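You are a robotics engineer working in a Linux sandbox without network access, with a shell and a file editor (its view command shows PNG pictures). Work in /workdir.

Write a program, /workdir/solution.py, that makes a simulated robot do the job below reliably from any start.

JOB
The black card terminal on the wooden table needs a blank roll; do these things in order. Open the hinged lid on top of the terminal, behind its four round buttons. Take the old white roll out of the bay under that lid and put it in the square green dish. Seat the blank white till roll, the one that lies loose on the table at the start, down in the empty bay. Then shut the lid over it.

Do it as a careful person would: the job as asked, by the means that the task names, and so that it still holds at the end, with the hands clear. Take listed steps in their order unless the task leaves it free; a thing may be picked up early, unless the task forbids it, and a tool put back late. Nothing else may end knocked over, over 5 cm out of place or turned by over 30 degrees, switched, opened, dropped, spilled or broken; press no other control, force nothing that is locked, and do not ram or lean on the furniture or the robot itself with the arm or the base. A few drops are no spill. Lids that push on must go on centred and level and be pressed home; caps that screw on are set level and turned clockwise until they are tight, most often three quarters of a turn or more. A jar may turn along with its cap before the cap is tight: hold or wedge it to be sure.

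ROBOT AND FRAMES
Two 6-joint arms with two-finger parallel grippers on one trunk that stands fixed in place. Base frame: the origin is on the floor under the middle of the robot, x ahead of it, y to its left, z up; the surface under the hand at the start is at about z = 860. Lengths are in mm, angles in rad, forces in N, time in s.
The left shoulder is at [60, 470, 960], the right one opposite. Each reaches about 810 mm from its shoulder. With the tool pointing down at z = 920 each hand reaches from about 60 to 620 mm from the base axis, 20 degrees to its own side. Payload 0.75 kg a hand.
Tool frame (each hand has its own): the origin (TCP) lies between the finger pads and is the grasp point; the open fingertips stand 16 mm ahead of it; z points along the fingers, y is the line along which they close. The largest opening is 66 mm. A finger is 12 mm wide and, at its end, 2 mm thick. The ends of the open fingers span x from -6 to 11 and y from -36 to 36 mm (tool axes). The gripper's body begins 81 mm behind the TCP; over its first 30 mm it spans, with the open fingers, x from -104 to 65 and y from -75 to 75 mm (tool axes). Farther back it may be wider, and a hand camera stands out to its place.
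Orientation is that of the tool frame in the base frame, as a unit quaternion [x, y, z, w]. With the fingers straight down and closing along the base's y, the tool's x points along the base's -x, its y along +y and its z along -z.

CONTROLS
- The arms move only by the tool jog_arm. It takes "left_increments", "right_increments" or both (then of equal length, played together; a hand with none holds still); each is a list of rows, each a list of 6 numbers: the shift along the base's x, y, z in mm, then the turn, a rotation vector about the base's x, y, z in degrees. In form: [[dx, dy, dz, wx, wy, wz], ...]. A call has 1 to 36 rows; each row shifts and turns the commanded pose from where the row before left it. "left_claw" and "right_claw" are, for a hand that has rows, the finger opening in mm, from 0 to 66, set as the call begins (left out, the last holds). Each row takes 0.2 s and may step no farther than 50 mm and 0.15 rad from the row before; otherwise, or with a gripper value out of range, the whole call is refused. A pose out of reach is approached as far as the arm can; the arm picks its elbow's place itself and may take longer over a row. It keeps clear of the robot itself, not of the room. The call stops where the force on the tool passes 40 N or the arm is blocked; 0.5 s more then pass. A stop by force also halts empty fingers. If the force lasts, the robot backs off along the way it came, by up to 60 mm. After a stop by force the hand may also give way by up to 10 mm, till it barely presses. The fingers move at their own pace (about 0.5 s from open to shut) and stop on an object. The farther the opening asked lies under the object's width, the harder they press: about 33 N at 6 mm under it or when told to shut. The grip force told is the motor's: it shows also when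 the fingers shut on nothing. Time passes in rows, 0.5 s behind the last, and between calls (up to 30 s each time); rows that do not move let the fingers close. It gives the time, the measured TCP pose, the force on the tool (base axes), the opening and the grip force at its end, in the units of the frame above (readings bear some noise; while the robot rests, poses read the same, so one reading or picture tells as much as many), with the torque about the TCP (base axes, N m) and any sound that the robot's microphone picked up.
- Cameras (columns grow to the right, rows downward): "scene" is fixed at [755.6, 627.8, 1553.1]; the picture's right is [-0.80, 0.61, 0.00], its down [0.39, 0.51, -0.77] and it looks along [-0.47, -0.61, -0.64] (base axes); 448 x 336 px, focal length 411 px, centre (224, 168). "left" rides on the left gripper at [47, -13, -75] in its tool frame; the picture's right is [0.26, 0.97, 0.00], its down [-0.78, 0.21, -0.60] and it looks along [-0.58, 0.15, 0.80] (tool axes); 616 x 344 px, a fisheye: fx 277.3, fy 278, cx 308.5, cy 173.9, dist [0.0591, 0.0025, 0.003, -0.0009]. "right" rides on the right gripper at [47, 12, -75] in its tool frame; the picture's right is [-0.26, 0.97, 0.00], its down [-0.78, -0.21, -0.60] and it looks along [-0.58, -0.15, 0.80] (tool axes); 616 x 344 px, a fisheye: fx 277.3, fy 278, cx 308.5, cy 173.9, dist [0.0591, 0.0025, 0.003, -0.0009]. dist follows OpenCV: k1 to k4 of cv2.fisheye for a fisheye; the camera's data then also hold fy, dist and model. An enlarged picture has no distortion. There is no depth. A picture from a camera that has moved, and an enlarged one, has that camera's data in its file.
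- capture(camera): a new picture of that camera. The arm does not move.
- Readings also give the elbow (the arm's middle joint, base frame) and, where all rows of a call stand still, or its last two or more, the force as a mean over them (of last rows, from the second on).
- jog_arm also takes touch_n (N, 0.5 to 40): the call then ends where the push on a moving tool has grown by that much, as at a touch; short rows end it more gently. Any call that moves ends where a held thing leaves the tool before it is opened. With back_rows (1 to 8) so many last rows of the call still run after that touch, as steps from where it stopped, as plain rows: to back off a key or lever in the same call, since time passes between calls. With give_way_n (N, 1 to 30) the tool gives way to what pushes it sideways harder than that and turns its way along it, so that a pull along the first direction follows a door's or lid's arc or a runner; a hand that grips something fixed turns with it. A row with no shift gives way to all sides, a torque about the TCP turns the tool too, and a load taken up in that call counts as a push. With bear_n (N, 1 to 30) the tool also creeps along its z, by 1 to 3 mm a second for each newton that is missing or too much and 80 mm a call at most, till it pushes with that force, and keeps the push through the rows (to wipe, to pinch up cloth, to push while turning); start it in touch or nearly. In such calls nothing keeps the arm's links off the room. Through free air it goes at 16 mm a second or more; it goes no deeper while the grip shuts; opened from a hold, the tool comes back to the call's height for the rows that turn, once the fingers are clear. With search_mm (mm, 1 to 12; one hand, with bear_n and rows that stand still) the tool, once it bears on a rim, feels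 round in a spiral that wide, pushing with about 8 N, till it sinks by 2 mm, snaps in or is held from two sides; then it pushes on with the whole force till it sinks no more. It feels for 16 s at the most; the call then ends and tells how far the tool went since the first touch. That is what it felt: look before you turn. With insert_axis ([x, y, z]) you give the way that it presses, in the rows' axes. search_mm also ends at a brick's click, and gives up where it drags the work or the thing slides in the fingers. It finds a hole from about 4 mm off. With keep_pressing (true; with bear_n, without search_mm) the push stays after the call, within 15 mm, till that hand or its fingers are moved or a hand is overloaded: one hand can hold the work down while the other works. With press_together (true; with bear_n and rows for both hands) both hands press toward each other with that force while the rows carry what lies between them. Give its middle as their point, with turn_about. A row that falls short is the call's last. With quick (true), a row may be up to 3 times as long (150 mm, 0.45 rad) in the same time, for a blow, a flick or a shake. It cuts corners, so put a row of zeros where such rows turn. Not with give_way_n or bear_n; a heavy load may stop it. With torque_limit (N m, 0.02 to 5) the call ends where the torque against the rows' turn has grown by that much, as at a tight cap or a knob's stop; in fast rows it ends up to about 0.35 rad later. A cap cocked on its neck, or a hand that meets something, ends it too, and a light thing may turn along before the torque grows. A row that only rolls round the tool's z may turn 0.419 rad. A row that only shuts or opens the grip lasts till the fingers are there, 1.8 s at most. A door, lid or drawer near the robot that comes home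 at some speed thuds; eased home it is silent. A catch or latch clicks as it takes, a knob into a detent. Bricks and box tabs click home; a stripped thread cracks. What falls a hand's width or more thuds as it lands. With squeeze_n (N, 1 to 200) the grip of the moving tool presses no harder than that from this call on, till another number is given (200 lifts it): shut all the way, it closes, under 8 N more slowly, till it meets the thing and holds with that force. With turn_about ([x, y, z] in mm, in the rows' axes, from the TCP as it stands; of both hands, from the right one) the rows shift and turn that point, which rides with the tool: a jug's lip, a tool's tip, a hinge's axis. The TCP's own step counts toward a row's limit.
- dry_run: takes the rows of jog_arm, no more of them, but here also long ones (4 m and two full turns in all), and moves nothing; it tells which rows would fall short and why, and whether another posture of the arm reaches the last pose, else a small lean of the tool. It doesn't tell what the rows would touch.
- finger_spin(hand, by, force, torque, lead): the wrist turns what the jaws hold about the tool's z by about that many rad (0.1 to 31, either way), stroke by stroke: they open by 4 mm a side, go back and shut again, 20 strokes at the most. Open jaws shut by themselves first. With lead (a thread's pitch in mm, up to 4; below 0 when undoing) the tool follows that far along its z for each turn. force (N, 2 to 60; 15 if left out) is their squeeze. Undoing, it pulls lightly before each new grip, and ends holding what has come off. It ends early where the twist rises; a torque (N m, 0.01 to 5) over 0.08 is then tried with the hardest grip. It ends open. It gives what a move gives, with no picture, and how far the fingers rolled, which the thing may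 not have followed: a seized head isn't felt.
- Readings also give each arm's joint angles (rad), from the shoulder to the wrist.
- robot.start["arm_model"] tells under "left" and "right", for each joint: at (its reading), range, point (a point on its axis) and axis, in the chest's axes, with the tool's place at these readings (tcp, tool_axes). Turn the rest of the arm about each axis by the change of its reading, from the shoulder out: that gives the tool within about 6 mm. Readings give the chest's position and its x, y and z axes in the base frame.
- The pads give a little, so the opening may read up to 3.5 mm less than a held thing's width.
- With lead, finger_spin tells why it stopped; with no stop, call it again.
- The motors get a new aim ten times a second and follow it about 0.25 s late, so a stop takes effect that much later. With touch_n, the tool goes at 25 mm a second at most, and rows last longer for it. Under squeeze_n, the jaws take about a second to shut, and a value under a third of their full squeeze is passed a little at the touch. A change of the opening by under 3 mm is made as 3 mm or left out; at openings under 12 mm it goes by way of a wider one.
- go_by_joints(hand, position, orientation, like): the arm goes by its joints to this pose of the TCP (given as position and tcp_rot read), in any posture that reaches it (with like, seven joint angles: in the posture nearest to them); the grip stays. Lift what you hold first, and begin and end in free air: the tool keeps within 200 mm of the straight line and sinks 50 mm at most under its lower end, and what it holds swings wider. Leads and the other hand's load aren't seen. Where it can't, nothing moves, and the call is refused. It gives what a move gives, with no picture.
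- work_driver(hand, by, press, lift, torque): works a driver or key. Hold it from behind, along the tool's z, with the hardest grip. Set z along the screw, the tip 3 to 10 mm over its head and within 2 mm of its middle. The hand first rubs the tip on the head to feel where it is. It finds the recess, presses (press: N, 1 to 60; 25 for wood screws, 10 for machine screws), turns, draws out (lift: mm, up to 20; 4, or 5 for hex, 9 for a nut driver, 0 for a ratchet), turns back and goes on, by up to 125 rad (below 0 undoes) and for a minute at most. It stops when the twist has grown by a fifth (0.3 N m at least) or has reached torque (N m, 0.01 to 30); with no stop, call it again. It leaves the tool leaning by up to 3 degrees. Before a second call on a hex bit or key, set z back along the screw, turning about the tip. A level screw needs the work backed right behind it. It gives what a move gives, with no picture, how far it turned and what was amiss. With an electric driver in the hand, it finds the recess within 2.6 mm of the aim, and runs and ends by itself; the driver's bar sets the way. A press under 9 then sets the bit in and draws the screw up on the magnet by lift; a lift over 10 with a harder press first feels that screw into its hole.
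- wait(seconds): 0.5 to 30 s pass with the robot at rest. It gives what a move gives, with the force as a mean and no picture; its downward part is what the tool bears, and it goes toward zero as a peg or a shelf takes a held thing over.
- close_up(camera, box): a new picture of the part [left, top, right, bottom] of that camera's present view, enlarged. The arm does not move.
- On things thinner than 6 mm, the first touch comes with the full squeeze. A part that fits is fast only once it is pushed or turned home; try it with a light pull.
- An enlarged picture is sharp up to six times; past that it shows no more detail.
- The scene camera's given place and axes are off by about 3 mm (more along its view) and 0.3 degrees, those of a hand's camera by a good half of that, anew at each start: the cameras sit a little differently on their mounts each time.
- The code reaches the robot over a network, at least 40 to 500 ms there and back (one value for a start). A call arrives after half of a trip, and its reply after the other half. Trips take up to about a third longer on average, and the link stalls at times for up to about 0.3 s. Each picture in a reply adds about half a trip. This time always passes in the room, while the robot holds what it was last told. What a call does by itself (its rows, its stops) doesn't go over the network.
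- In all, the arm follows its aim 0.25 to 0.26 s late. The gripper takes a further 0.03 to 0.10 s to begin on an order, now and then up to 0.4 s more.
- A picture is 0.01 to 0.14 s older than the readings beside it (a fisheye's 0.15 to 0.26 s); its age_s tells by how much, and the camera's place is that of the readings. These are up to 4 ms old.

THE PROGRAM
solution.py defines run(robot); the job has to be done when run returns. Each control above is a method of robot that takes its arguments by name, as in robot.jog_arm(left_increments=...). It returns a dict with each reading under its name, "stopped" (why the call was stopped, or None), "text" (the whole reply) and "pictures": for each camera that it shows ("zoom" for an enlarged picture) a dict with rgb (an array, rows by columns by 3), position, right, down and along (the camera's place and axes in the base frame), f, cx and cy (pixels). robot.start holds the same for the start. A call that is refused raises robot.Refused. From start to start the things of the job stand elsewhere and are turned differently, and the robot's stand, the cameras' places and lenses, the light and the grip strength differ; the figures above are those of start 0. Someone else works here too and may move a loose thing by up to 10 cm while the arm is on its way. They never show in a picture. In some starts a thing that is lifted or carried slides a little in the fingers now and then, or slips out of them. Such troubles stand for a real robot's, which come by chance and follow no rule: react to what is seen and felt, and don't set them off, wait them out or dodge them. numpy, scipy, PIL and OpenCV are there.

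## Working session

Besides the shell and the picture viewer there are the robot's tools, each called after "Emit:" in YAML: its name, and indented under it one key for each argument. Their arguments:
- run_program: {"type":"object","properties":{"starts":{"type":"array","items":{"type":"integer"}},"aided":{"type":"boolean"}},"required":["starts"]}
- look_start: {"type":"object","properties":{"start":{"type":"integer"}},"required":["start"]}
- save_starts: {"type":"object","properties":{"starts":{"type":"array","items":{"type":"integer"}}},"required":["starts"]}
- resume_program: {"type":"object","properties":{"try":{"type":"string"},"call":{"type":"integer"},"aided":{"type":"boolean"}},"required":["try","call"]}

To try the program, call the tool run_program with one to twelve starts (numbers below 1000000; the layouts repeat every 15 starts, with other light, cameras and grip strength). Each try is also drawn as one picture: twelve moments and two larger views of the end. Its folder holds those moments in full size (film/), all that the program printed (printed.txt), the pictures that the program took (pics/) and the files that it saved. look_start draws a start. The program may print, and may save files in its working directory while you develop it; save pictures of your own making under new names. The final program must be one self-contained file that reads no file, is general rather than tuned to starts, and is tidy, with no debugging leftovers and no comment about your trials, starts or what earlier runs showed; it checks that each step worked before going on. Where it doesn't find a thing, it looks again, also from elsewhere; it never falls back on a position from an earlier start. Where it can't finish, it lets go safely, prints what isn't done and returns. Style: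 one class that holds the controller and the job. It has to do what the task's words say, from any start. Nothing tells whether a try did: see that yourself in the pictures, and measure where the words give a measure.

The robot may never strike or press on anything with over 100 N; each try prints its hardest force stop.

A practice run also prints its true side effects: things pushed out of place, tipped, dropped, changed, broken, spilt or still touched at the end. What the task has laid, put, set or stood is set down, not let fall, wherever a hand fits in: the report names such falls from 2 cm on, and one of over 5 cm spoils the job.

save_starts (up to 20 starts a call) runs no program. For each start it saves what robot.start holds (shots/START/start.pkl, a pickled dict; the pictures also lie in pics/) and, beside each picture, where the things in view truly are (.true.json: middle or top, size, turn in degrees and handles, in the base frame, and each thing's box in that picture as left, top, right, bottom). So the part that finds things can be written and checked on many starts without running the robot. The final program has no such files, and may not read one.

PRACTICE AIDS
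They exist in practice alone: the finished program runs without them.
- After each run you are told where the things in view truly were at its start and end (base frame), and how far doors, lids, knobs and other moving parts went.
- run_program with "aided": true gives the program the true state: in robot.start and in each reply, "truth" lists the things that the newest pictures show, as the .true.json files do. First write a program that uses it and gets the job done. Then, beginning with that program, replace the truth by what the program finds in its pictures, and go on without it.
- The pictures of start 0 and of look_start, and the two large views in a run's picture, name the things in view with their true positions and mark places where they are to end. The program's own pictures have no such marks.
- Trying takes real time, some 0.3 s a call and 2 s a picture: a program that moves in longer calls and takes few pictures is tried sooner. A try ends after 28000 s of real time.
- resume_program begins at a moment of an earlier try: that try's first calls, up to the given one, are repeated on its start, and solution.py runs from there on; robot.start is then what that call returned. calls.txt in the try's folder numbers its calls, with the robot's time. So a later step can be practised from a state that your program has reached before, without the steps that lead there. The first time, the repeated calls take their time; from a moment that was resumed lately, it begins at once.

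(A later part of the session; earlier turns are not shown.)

View /workdir/m_scene.png

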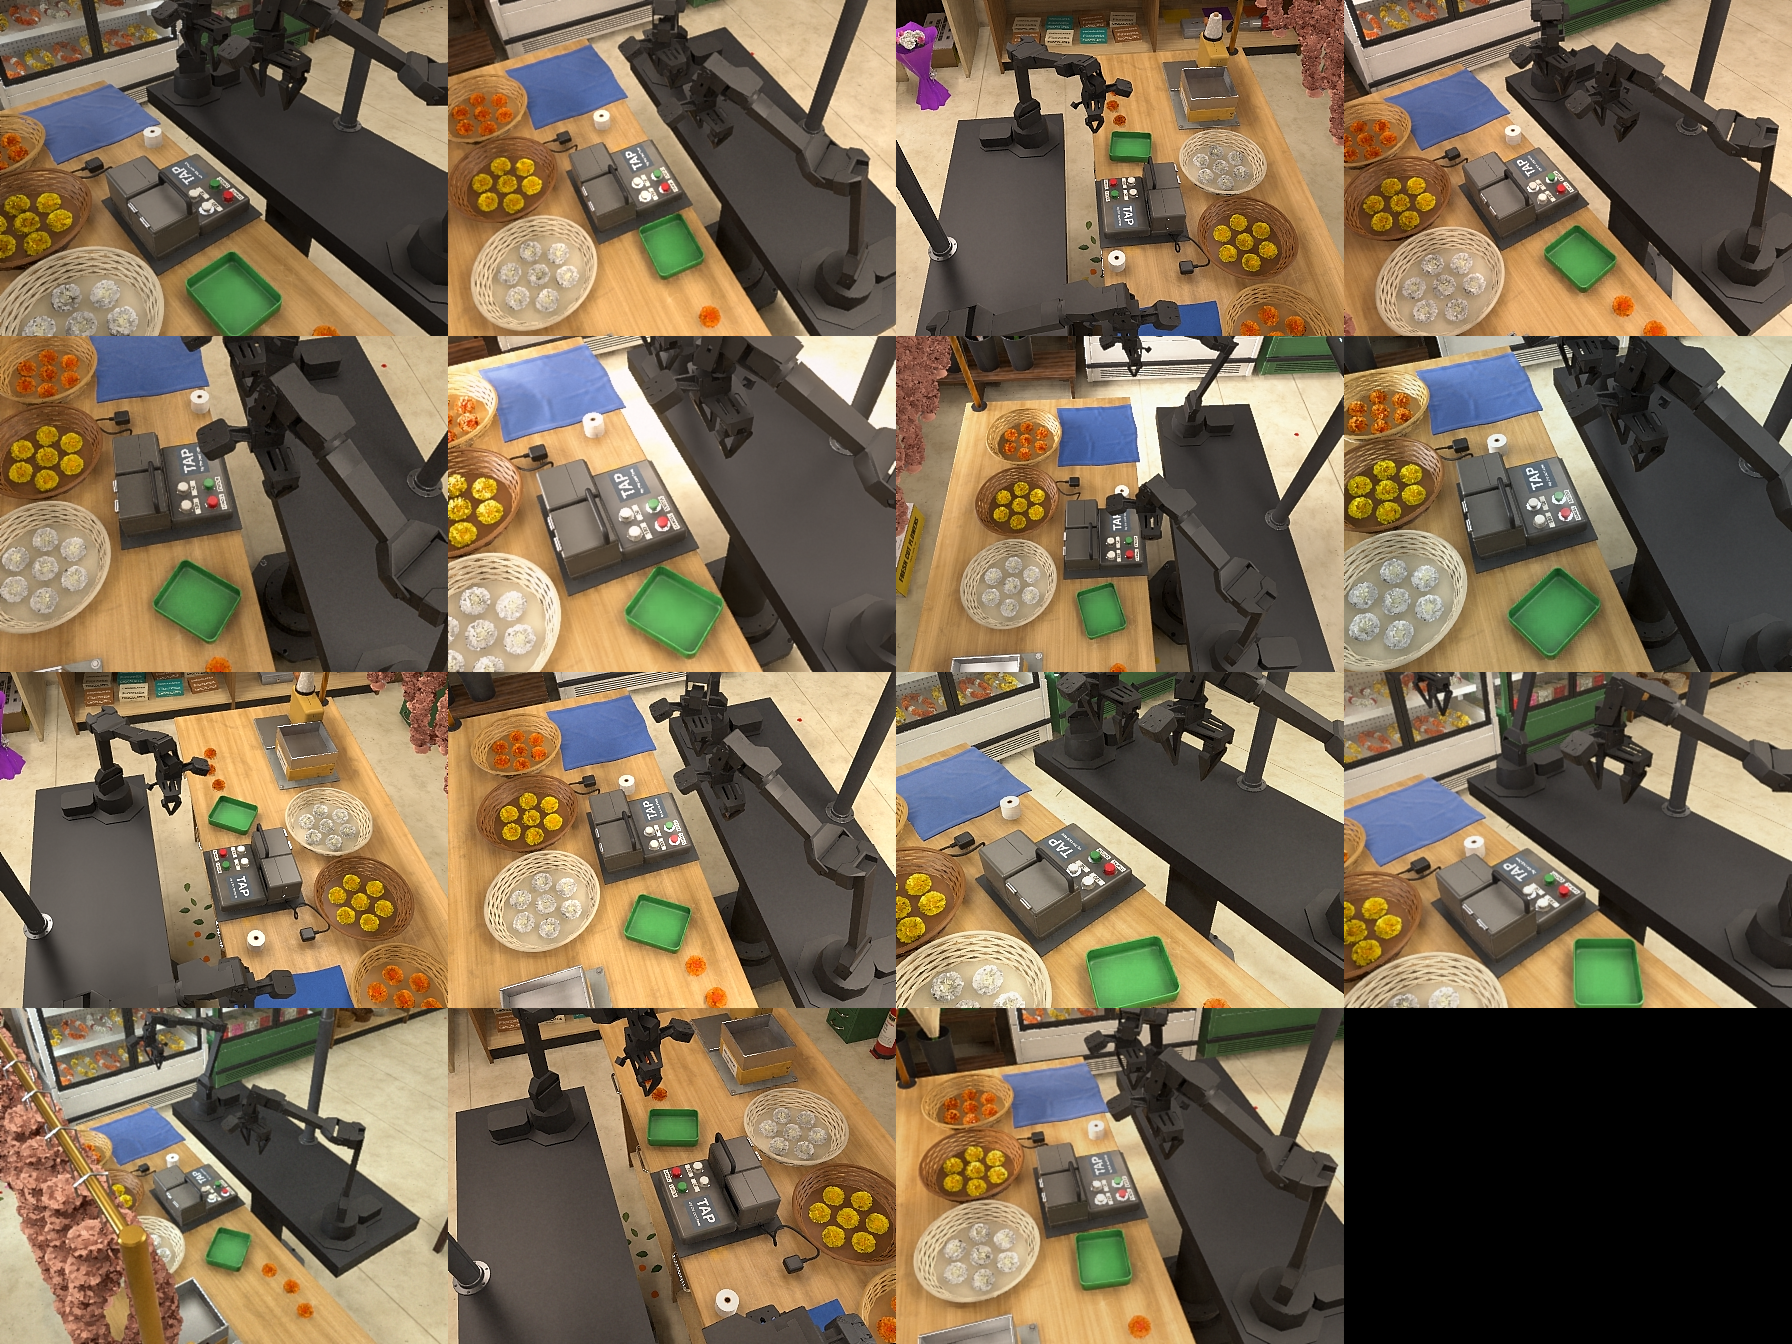

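View /workdir/m_left.png

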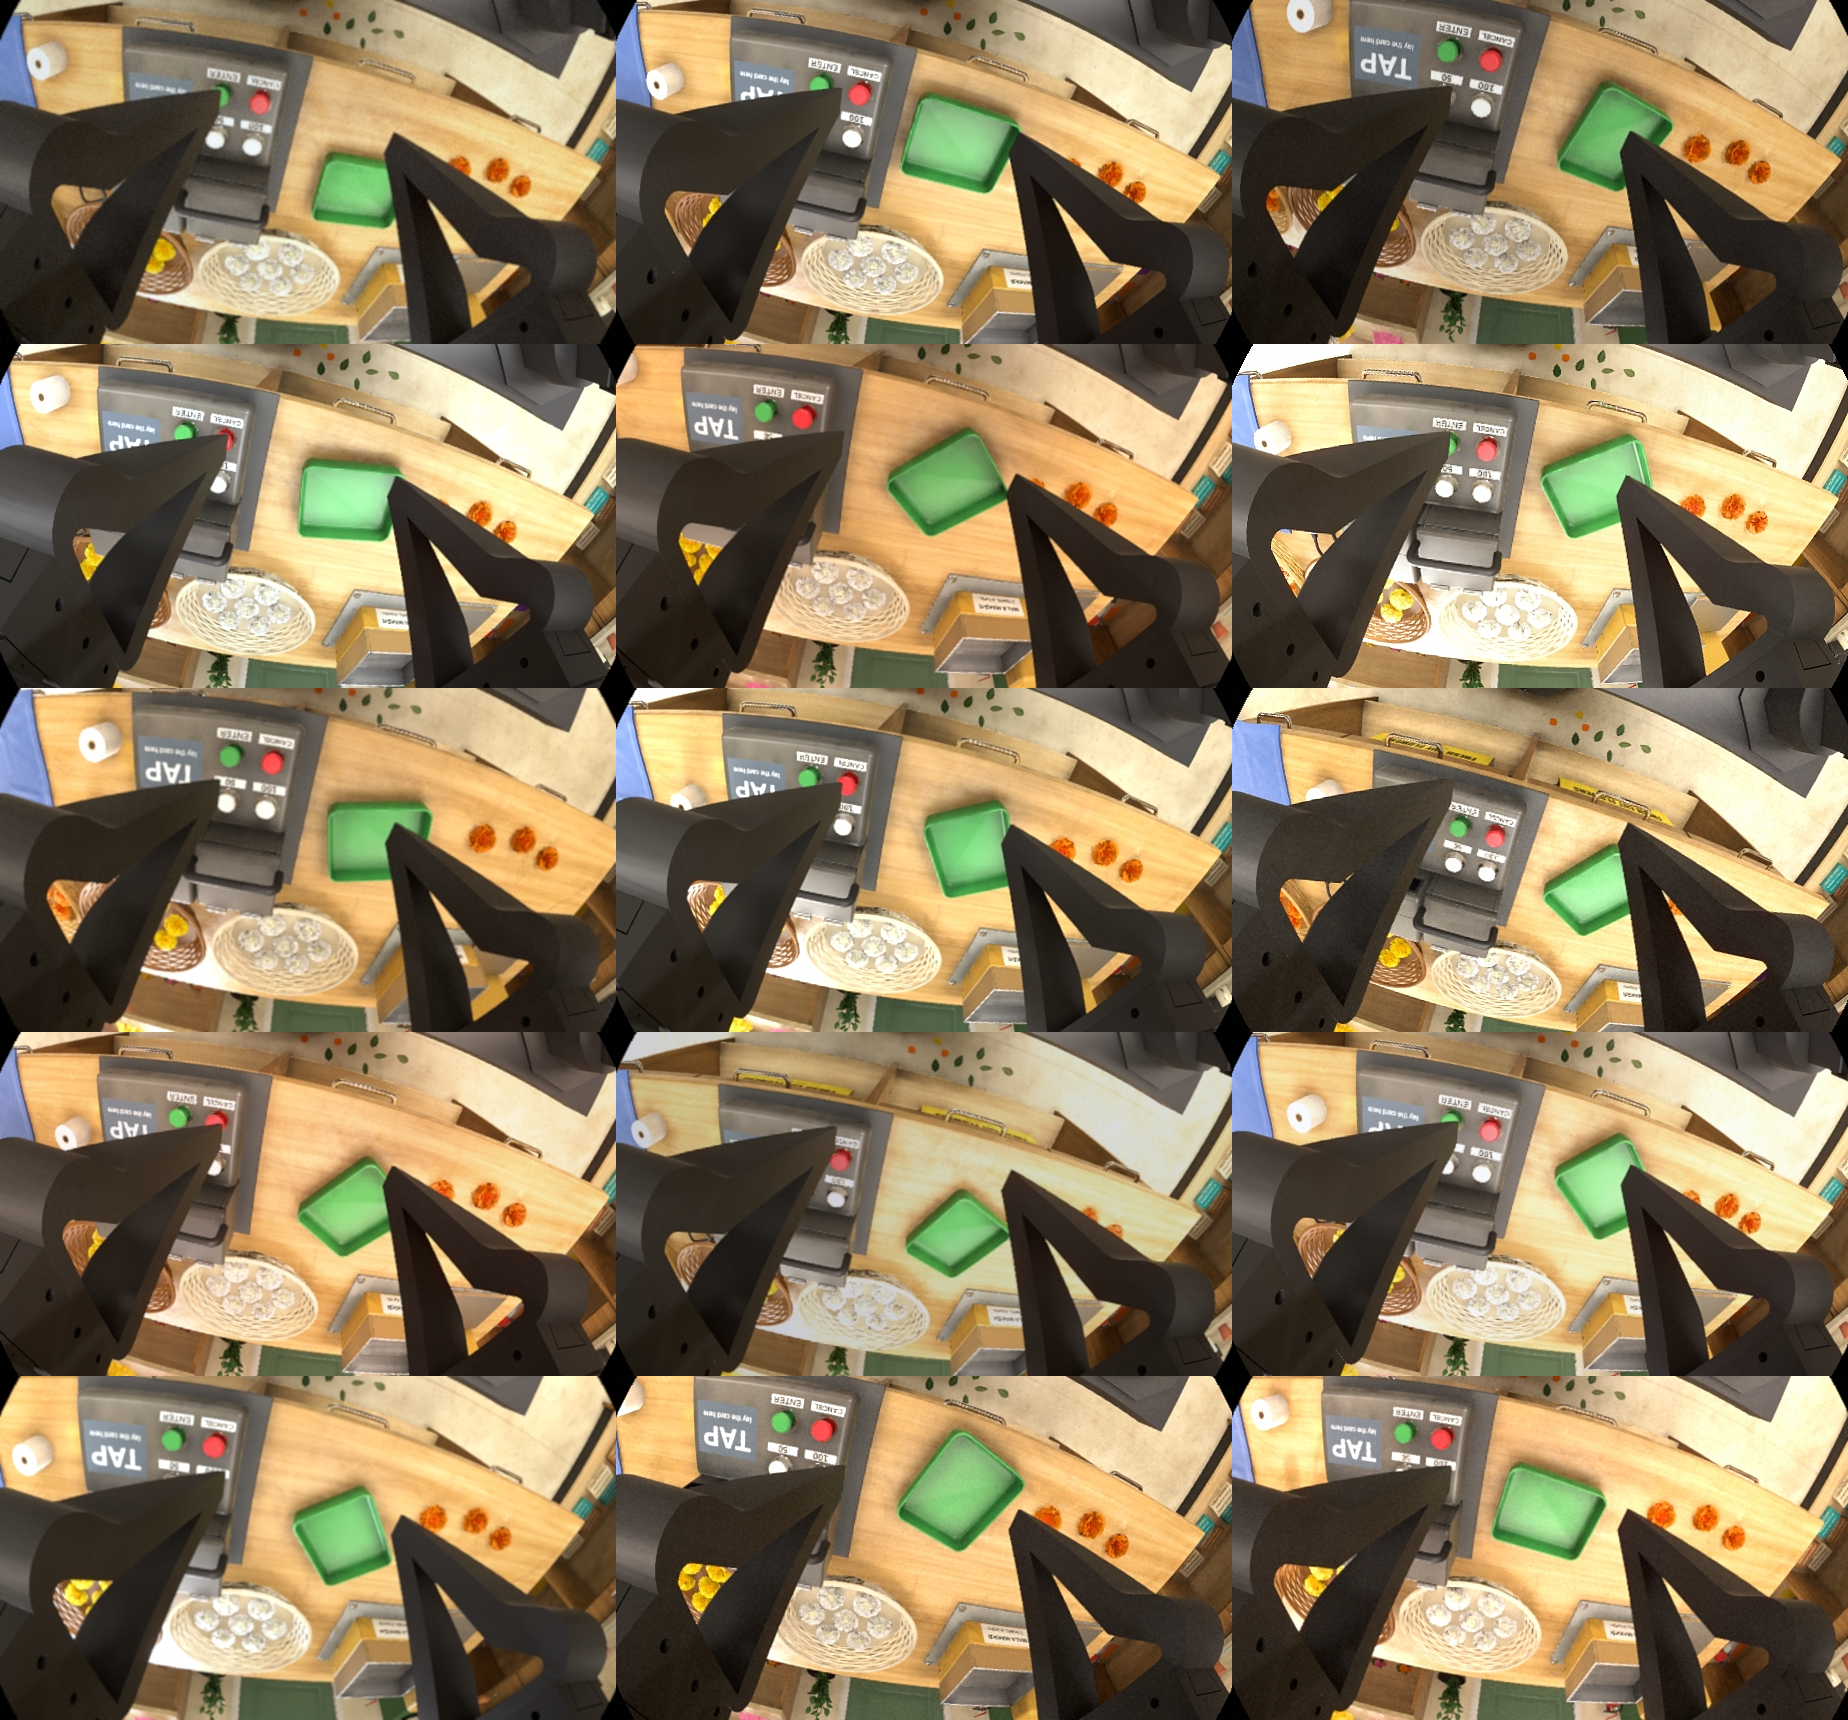

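View /workdir/m_right.png

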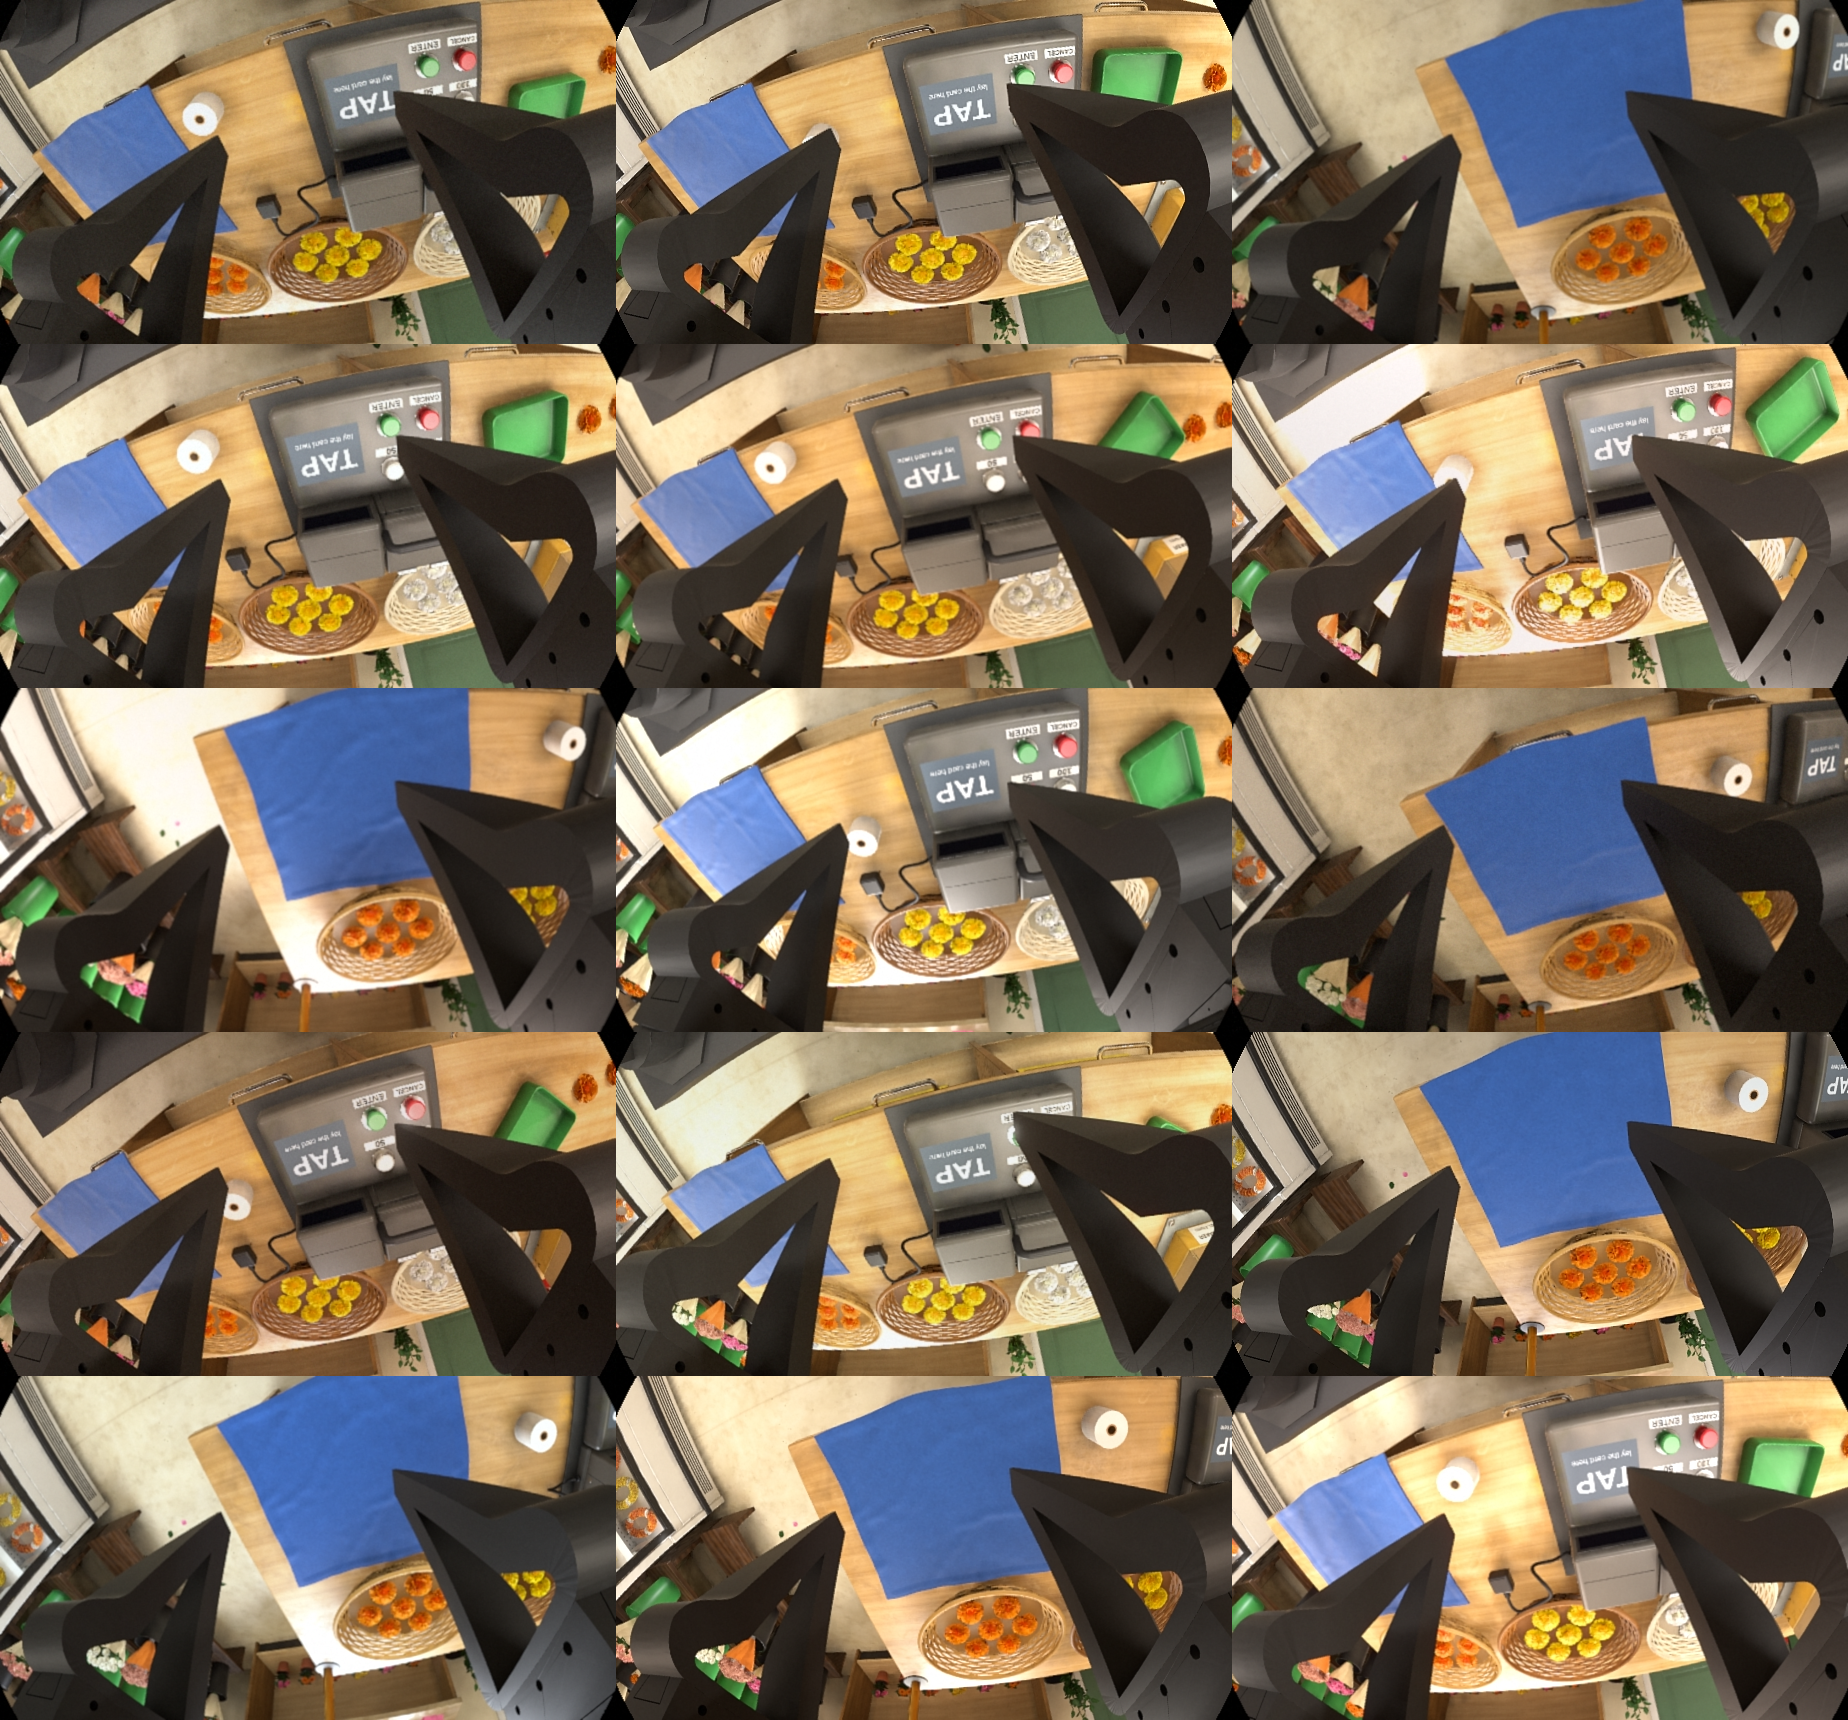

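```bash
mkdir -p /workdir/dev; cd /workdir; cat > dev/base.py <<'EOF'
import numpy as np, pickle, json
from scipy.spatial.transform import Rotation as Rot
np.set_printoptions(precision=1, suppress=True, linewidth=200)
DOWN = Rot.from_quat([0,1,0,0])
class X:
    def __init__(s, robot):
        s.r = robot; s.last = robot.start; s.log=[]
    def pose(s,h):
        return np.array(s.last[h+'_position'],float), Rot.from_quat(s.last[h+'_tcp_rot'])
    def rec(s,tag,rep):
        if 'left_position' in rep: s.last=rep
        s.log.append((tag,rep))
        return rep
    def rows(s,p0,R0,p,R,step=30,astep=0.12):
        d=np.array(p,float)-p0; w=(R*R0.inv()).as_rotvec()
        n=int(max(1,np.ceil(np.linalg.norm(d)/step),np.ceil(np.linalg.norm(w)/astep)))
        return [list(map(float,np.r_[d/n,np.degrees(w)/n]))]*n
    def go(s,h,p,R=None,claw=None,step=30,tag='',hold=0,**kw):
        p0,R0=s.pose(h)
        if R is None: R=R0
        rows=s.rows(p0,R0,p,R,step)+[[0]*6]*hold
        while rows:
            a={h+'_increments':rows[:36]}; rows=rows[36:]
            if claw is not None: a[h+'_claw']=claw
            rep=s.rec(tag,s.r.jog_arm(**a,**kw))
            if rep['stopped']: break
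        p1,R1=s.pose(h)
        print(tag,h,'aim',np.array(p,float),'err',p1-p,'rot',np.degrees((R1*R.inv()).as_rotvec()),'F',rep[h+'_force'],'w',rep[h+'_width'],'t',rep['time_s'],rep['stopped'],list(rep.get('pictures',{})))
        return rep
    def save(s,name='log.pkl'):
        pickle.dump(s.log,open(name,'wb'))
EOF
cat > dev/e1.py <<'EOF'
def run(robot):
    x=X(robot)
    T={t['name']:t for t in robot.start['truth']} if isinstance(robot.start['truth'],list) else robot.start['truth']
    print(robot.start['truth'])
    b=T['card terminal']['box'] if 'box' in T['card terminal'] else None
    rep=x.rec('zoom',robot.close_up(camera='scene',box=[95,140,275,280])); print(rep['text'], rep.keys(), {k:(v if k!='rgb' else v.shape) for k,v in rep['pictures']['zoom'].items()})
    rep=x.rec('zoom',robot.close_up(camera='scene',box=[115,160,205,240]))
    rep=x.go('right',[280,-300,1156],DOWN,tag='park'); print(rep['text']); print(rep.keys())
    x.go('left',[400,76,1100],DOWN,tag='a')
    x.go('left',[400,76,1100],DOWN,tag='a2')
    x.rec('cap',robot.capture(camera='left'))
    x.go('left',[450,76,1060],DOWN,tag='b')
    x.rec('cap',robot.capture(camera='left'))
    rep=x.rec('zoom',robot.close_up(camera='left',box=[150,20,450,220]));print(rep['text'], rep.keys(), {k:(v if k!='rgb' else v.shape) for k,v in rep['pictures']['zoom'].items()})
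    x.go('left',[380,76,1020],Rot.from_euler('y',-25,degrees=True)*DOWN,tag='c')
    x.rec('cap',robot.capture(camera='left'))
    rep=x.rec('w',robot.wait(seconds=1));print(rep['text'])
    rep=x.rec('z',robot.jog_arm(left_increments=[[0]*6]));print(rep['text'])
    rep=x.rec('z',robot.jog_arm(left_increments=[[0]*6]));print(rep['text'])
    print(robot.dry_run(left_increments=[[200,0,0,0,0,0]])['text'])
    x.save()
EOF
cat dev/base.py dev/e1.py > solution.py
```

```text
(no output)
```

Emit:
run_program:
  starts: [0]
  aided: true

```text
start 0: the program ran to its end; ended at 11 s after 15 calls; force stops 0; side effects: none; picture: runs/002_start0/film.png
truly, at the start (base frame, mm): card terminal lid middle [494.0, 76.0, 962.0], turned to -0.0 degrees (shut 0.0, open 100.0); foam dish middle [478.0, 286.0, 877.0], turned 92.0 degrees; till roll middle [342.0, -251.0, 880.0], turned 180.0 degrees; card terminal cancel button middle [345.0, 100.0, 921.0], slid to -0.0 (shut 0.0, open 6.0); card terminal enter button middle [345.0, 50.0, 921.0], slid to -0.0 (shut 0.0, open 6.0); card terminal hundred button middle [405.0, 100.0, 921.0], slid to -0.0 (shut 0.0, open 6.0); card terminal fifty button middle [405.0, 50.0, 921.0], slid to -0.0 (shut 0.0, open 6.0); card terminal middle [425.0, 20.0, 915.0], turned -90.0 degrees; card terminal cord middle [546.0, -160.0, 898.0]; card terminal plug middle [530.0, -220.0, 881.0], turned 90.0 degrees
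truly, at the end (base frame, mm): card terminal lid middle [494.0, 76.0, 962.0], turned to -0.0 degrees (shut 0.0, open 100.0); foam dish middle [478.0, 286.0, 877.0], turned 92.0 degrees; till roll middle [342.0, -251.0, 880.0], turned 180.0 degrees; card terminal hundred button middle [405.0, 100.0, 921.0], slid to -0.0 (shut 0.0, open 6.0); card terminal fifty button middle [405.0, 50.0, 921.0], slid to -0.0 (shut 0.0, open 6.0); card terminal cancel button middle [345.0, 100.0, 921.0], slid to -0.0 (shut 0.0, open 6.0); card terminal enter button middle [345.0, 50.0, 921.0], slid to -0.0 (shut 0.0, open 6.0); card terminal middle [425.0, 20.0, 915.0], turned -90.0 degrees; card terminal cord middle [546.0, -160.0, 898.0]; chrysanthemum head middle [668.0, 135.0, 879.0], turned -16.0 degrees; chrysanthemum head middle [668.0, 205.0, 879.0], turned -156.0 degrees; garland table hook drawer middle [494.0, -101.0, 734.0], slid to 0.0 (shut 0.0, open 330.0); card terminal plug middle [530.0, -220.0, 881.0], turned 90.0 degrees; marigold head middle [668.0, -104.0, 879.0], turned -113.0 degrees; garland table tissue drawer middle [494.0, 301.0, 734.0], slid to 0.0 (shut 0.0, open 330.0); chrysanthemum head middle [730.0, 97.0, 879.0], turned -162.0 degrees
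truly, parts that move: card terminal lid turns from 0 (shut) to 100 (open) degrees: -0 at the start, -0 to -0 on the way, -0 at the end; card terminal cancel button slides from 0 (shut) to 6 (open) mm: -0 at the start, -0 to -0 on the way, -0 at the end; card terminal enter button slides from 0 (shut) to 6 (open) mm: -0 at the start, -0 to -0 on the way, -0 at the end; card terminal hundred button slides from 0 (shut) to 6 (open) mm: -0 at the start, -0 to -0 on the way, -0 at the end; card terminal fifty button slides from 0 (shut) to 6 (open) mm: -0 at the start, -0 to -0 on the way, -0 at the end; garland table hook drawer slides from 0 (shut) to 330 (open) mm: 0 at the start, 0 to 0 on the way, 0 at the end; garland table tissue drawer slides from 0 (shut) to 330 (open) mm: 0 at the start, 0 to 0 on the way, 0 at the end

left_ft_torque: [0.24, 0.25, 0.07]
left_width: 65.9
left_finger_force: 0.0
left_joint angles: [1.028, 0.394, 0.0, 1.283, -0.382, 1.292, 1.093]
left_elbow: [148.0, 323.9, 1213.9]
right_position: [283.3, -300.1, 1158.8]
right_tcp_rot: [-0.001, 1.0, 0.0, -0.006]
right_force: [7.9, 5.0, 4.9]
right_mean force: [6.41, 5.54, 4.85]
right_ft_torque: [-0.06, 0.01, -0.04]
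right_width: 65.9
right_finger_force: 0.0
right_joint angles: [0.644, -0.206, 0.0, 1.463, 0.009, 1.894, 0.644]
right_elbow: [58.0, -472.0, 1266.0]
chest position: [0.0, -0.1, 960.0]
chest axes: [[1.0, 0.0, 0.0], [0.0, 1.0, 0.0], [0.0, 0.0, 1.0]]
time_s: 10.0
left_position: [381.5, 75.0, 999.5]
left_tcp_rot: [0.005, 0.979, 0.017, 0.205]
left_force: [12.1, -18.4, 2.9]
left_mean force: [11.88, -18.64, 3.38]
left_ft_torque: [0.2, 0.24, 0.09]
left_width: 65.9
left_finger_force: 0.0
left_joint angles: [1.028, 0.394, 0.0, 1.283, -0.382, 1.292, 1.093]
left_elbow: [148.0, 323.9, 1213.9]
right_position: [283.3, -300.2, 1158.8]
right_tcp_rot: [-0.001, 1.0, 0.0, -0.006]
right_force: [6.2, 5.9, 4.1]
right_mean force: [6.03, 5.07, 4.49]
right_ft_torque: [-0.06, 0.0, -0.04]
right_width: 65.9
right_finger_force: 0.0
right_joint angles: [0.644, -0.206, 0.0, 1.463, 0.009, 1.894, 0.644]
right_elbow: [58.0, -472.0, 1266.0]
left joints allow a turn about the tool's z of: [4.014, -1.92]
chest position: [0.0, -0.1, 960.0]
chest axes: [[1.0, 0.0, 0.0], [0.0, 1.0, 0.0], [0.0, 0.0, 1.0]]
time_s: 10.8
left_position: [381.4, 75.0, 999.5]
left_tcp_rot: [0.005, 0.979, 0.017, 0.205]
left_force: [11.4, -17.1, 2.3]
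left_mean force: [11.56, -18.18, 2.75]
left_ft_torque: [0.22, 0.25, 0.13]
left_width: 65.9
left_finger_force: 0.0
left_joint angles: [1.028, 0.393, 0.0, 1.285, -0.382, 1.292, 1.093]
left_elbow: [148.0, 323.9, 1213.9]
right_position: [283.2, -300.2, 1158.8]
right_tcp_rot: [-0.001, 1.0, 0.0, -0.006]
right_force: [6.4, 4.6, 4.1]
right_mean force: [5.95, 5.22, 4.03]
right_ft_torque: [-0.04, -0.05, -0.05]
right_width: 65.9
right_finger_force: 0.0
right_joint angles: [0.644, -0.206, 0.0, 1.463, 0.009, 1.894, 0.644]
right_elbow: [58.0, -472.0, 1266.0]
left joints allow a turn about the tool's z of: [4.014, -1.92]
chest position: [0.0, -0.1, 960.0]
chest axes: [[1.0, 0.0, 0.0], [0.0, 1.0, 0.0], [0.0, 0.0, 1.0]]
left hand would fall short: row 1 (row 1: the arm is stretched; short by 42.0 mm and 0.0 rad; no clear posture reaches the last pose from here; it does with the tool turned by [0.0, -0.524, 0.0] rad about the base axes)
```

```bash
cd /workdir; ls -R runs/002_start0 | head -80; cat runs/002_start0/calls.txt; cut -c1-600 runs/002_start0/printed.txt | head -120
```

```text
runs/002_start0:
calls.txt
film
film.png
log.pkl
pics
printed.txt
solution.py

runs/002_start0/film:
00_0s.png
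01_0s.png
02_5s.png
03_5s.png
04_5s.png
05_5s.png
06_11s.png
07_11s.png
08_11s.png
09_11s.png
10_11s.png
11_11s.png

runs/002_start0/pics:
000_left.json
000_left.png
000_right.json
000_right.png
000_scene.json
000_scene.png
001_zoom.json
001_zoom.png
002_zoom.json
002_zoom.png
006_left.json
006_left.png
009_left.json
009_left.png
010_zoom.json
010_zoom.png
012_left.json
012_left.png
1 0.1 s close_up
2 0.1 s close_up
3 2.3 s jog_arm
4 4.1 s jog_arm
5 4.8 s jog_arm
6 5.1 s capture
7 5.8 s jog_arm
8 5.9 s capture
9 6.0 s close_up
10 7.6 s jog_arm
11 7.7 s capture
12 9.2 s wait
13 10.0 s jog_arm
14 10.8 s jog_arm
15 10.8 s dry_run
[{'name': 'card terminal lid', 'centre': [494.0, 76.0, 962.0], 'handles': [[467.0, 76.0, 998.0]], 'moves': 'turns', 'axis': [0.0, 1.0, 0.0], 'pivot': [550.0, 20.0, 964.0], 'now': -0.0, 'shut_open': [0.0, 100.0]}, {'name': 'foam dish', 'centre': [478.0, 286.0, 877.0], 'size': [150.0, 125.0, 35.0], 'yaw': 92.0, 'tilt': 0, 'foot_top_z': [860.0, 895.0]}, {'name': 'till roll', 'centre': [342.0, -251.0, 880.0], 'size': [50.0, 50.0, 40.0], 'yaw': 180.0, 'tilt': 0, 'foot_top_z': [860.0, 900.0]}, {'name': 'card terminal cancel button', 'centre': [345.0, 100.0, 921.0], 'handles': [[345.0, 100.0, 925.0]]
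2.40 times; it has an f, cx and cy of its own dict_keys(['stopped', 'text', '2.40 times; it has an f, cx and cy of its own', 'truth', 'pictures']) {'position': array([ 755.6,  627.8, 1553.1]), 'right': array([-0.8,  0.6,  0. ]), 'down': array([ 0.4,  0.5, -0.8]), 'along': array([-0.5, -0.6, -0.6]), 'f': 987.4, 'cx': 317.6, 'cy': 67.2, 'age_s': 0.075, 'rgb': (336, 448, 3)}
park right aim [ 280. -300. 1156.] err [3.8 1.4 3.3] rot [0.  0.5 0.2] F [8.8, 7.1, 7.5] w 65.9 t 2.3 None []
time_s: 2.3
left_position: [261.8, 125.6, 1156.8]
left_tcp_rot: [0.0, 1.0, 0.005, -0.003]
left_force: [0.3, -1.4, 1.4]
left_ft_torque: [0.08, -0.05, 0.04]
left_width: 65.9
left_finger_force: 0.1
left_joint angles: [1.04, 0.227, 0.0, 0.942, 0.0, 1.984, 1.04]
left_elbow: [123.1, 362.0, 1239.0]
right_position: [283.8, -298.6, 1159.3]
right_tcp_rot: [-0.002, 1.0, 0.0, -0.004]
right_force: [8.8, 7.1, 7.5]
right_ft_torque: [-0.1, -0.04, -0.05]
right_width: 65.9
right_finger_force: 0.1
right_joint angles: [0.649, -0.202, 0.0, 1.457, 0.007, 1.894, 0.646]
right_elbow: [59.0, -470.9, 1265.9]
right joints allow a turn about the tool's z of: [2.269, -3.665]
chest position: [0.0, -0.1, 960.0]
chest axes: [[1.0, 0.0, 0.0], [0.0, 1.0, 0.0], [0.0, 0.0, 1.0]]
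dict_keys(['stopped', 'text', 'time_s', 'left_position', 'left_tcp_rot', 'left_force', 'left_ft_torque', 'left_width', 'left_finger_force', 'left_joint angles', 'left_elbow', 'right_position', 'right_tcp_rot', 'right_force', 'right_ft_torque', 'right_width', 'right_finger_force', 'right_joint angles', 'right_elbow', "right joints allow a turn about the tool's z of", 'chest position', 'chest axes', 'truth', 'pictures'])
a left aim [ 400.   76. 1100.] err [-26.6  12.3   9. ] rot [ 0.3  0.3 -0.1] F [-2.1, 1.7, 1.2] w 65.9 t 4.1 None []
a2 left aim [ 400.   76. 1100.] err [-25.1  11.7  10.7] rot [-0.3 -0.1  0. ] F [-1.5, 0.4, 2.8] w 65.9 t 4.8 None []
b left aim [ 450.   76. 1060.] err [-67.2  12.   46.5] rot [-0.7 -0.5  0. ] F [-1.6, 1.3, 3.3] w 65.9 t 5.8 None []
1.71 times; it has an f, cx and cy of its own dict_keys(['stopped', 'text', '1.71 times; it has an f, cx and cy of its own', 'truth', 'pictures']) {'position': array([ 335.1,   76.1, 1180.8]), 'right': array([-0.3,  1. , -0. ]), 'down': array([0.8, 0.2, 0.6]), 'along': array([ 0.6,  0.1, -0.8]), 'f': 474.3, 'cx': 328.7, 'cy': 423.5, 'age_s': 0.224, 'rgb': (616, 616, 3)}
c left aim [ 380.   76. 1020.] err [  1.8  -1.1 -20.8] rot [ 2.1  1.7 -0. ] F [13.5, -21.4, 3.6] w 65.9 t 7.6 None []
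time_s: 9.2
left_position: [381.6, 74.9, 999.4]
left_tcp_rot: [0.005, 0.979, 0.017, 0.205]
left_force: [12.5, -19.2, 3.4]
left_mean force: [12.81, -20.06, 3.34]
left_ft_torque: [0.24, 0.25, 0.07]
left_width: 65.9
left_finger_force: 0.0
left_joint angles: [1.028, 0.394, 0.0, 1.283, -0.382, 1.292, 1.093]
left_elbow: [148.0, 323.9, 1213.9]
right_position: [283.3, -300.1, 1158.8]
right_tcp_rot: [-0.001, 1.0, 0.0, -0.006]
right_force: [7.9, 5.0, 4.9]
right_mean force: [6.41, 5.54, 4.85]
right_ft_torque: [-0.06, 0.01, -0.04]
right_width: 65.9
right_finger_force: 0.0
right_joint angles: [0.644, -0.206, 0.0, 1.463, 0.009, 1.894, 0.644]
right_elbow: [58.0, -472.0, 1266.0]
chest position: [0.0, -0.1, 960.0]
chest axes: [[1.0, 0.0, 0.0], [0.0, 1.0, 0.0], [0.0, 0.0, 1.0]]
time_s: 10.0
left_position: [381.5, 75.0, 999.5]
left_tcp_rot: [0.005, 0.979, 0.017, 0.205]
left_force: [12.1, -18.4, 2.9]
left_mean force: [11.88, -18.64, 3.38]
left_ft_torque: [0.2, 0.24, 0.09]
left_width: 65.9
left_finger_force: 0.0
left_joint angles: [1.028, 0.394, 0.0, 1.283, -0.382, 1.292, 1.093]
left_elbow: [148.0, 323.9, 1213.9]
right_position: [283.3, -300.2, 1158.8]
right_tcp_rot: [-0.001, 1.0, 0.0, -0.006]
right_force: [6.2, 5.9, 4.1]
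right_mean force: [6.03, 5.07, 4.49]
right_ft_torque: [-0.06, 0.0, -0.04]
right_width: 65.9
right_finger_force: 0.0
right_joint angles: [0.644, -0.206, 0.0, 1.463, 0.009, 1.894, 0.644]
right_elbow: [58.0, -472.0, 1266.0]
left joints allow a turn about the tool's z of: [4.014, -1.92]
chest position: [0.0, -0.1, 960.0]
chest axes: [[1.0, 0.0, 0.0], [0.0, 1.0, 0.0], [0.0, 0.0, 1.0]]
time_s: 10.8
left_position: [381.4, 75.0, 999.5]
left_tcp_rot: [0.005, 0.979, 0.017, 0.205]
left_force: [11.4, -17.1, 2.3]
left_mean force: [11.56, -18.18, 2.75]
left_ft_torque: [0.22, 0.25, 0.13]
left_width: 65.9
left_finger_force: 0.0
left_joint angles: [1.028, 0.393, 0.0, 1.285, -0.382, 1.292, 1.093]
left_elbow: [148.0, 323.9, 1213.9]
right_position: [283.2, -300.2, 1158.8]
right_tcp_rot: [-0.001, 1.0, 0.0, -0.006]
right_force: [6.4, 4.6, 4.1]
right_mean force: [5.95, 5.22, 4.03]
right_ft_torque: [-0.04, -0.05, -0.05]
right_width: 65.9
right_finger_force: 0.0
right_joint angles: [0.644, -0.206, 0.0, 1.463, 0.009, 1.894, 0.644]
right_elbow: [58.0, -472.0, 1266.0]
left joints allow a turn about the tool's z of: [4.014, -1.92]
chest position: [0.0, -0.1, 960.0]
chest axes: [[1.0, 0.0, 0.0], [0.0, 1.0, 0.0], [0.0, 0.0, 1.0]]
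left hand would fall short: row 1 (row 1: the arm is stretched; short by 42.0 mm and 0.0 rad; no clear posture reaches the last pose from here; it does with the tool turned by [0.0, -0.524, 0.0] rad about the base axes)
```

View /workdir/runs/002_start0/film.png

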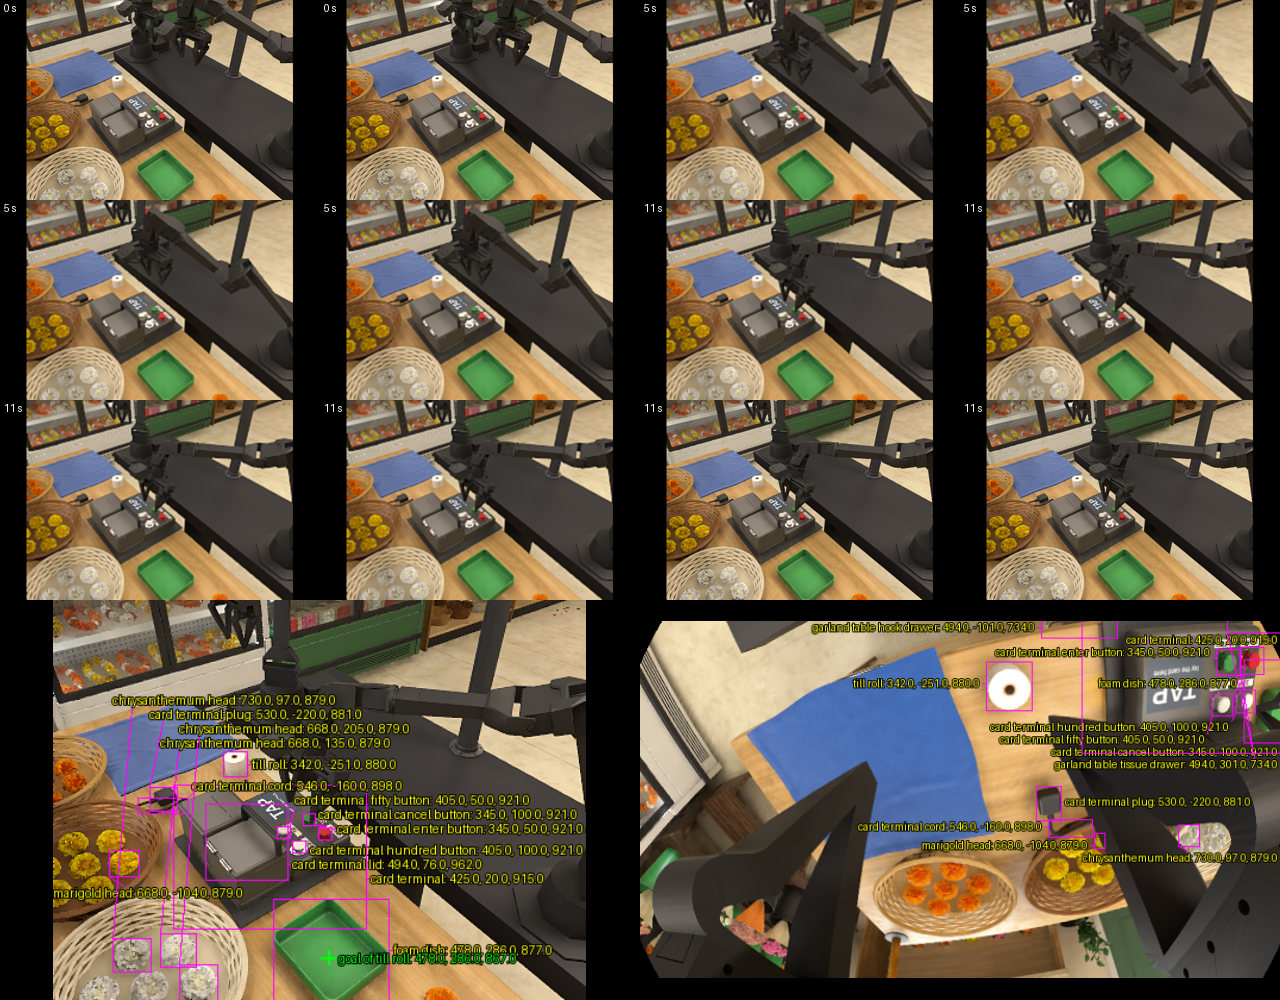

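```bash
cd /workdir; cat > dev/mont.py <<'EOF'
import sys
from PIL import Image, ImageDraw
def mont(files,out,cols=2,scale=1.0):
    ims=[Image.open(f).convert('RGB') for f in files]
    ims=[i.resize((int(i.width*scale),int(i.height*scale)),Image.BICUBIC) for i in ims]
    W=max(i.width for i in ims);H=max(i.height for i in ims)
    rows=(len(ims)+cols-1)//cols
    m=Image.new('RGB',(W*cols,H*rows))
    for k,(i,f) in enumerate(zip(ims,files)):
        m.paste(i,((k%cols)*W,(k//cols)*H))
        ImageDraw.Draw(m).text(((k%cols)*W+3,(k//cols)*H+3),'/'.join(f.split('/')[-3::2]),fill=(0,255,255))
    m.save(out)
if __name__=='__main__':
    mont(sys.argv[4:],sys.argv[1],int(sys.argv[2]),float(sys.argv[3]))
EOF
P=runs/002_start0/pics; python3 dev/mont.py m.png 2 2 $P/001_zoom.png $P/002_zoom.png;  python3 dev/mont.py m2.png 2 1.5 $P/006_left.png $P/012_left.png $P/010_zoom.png
```

```text
(no output)
```

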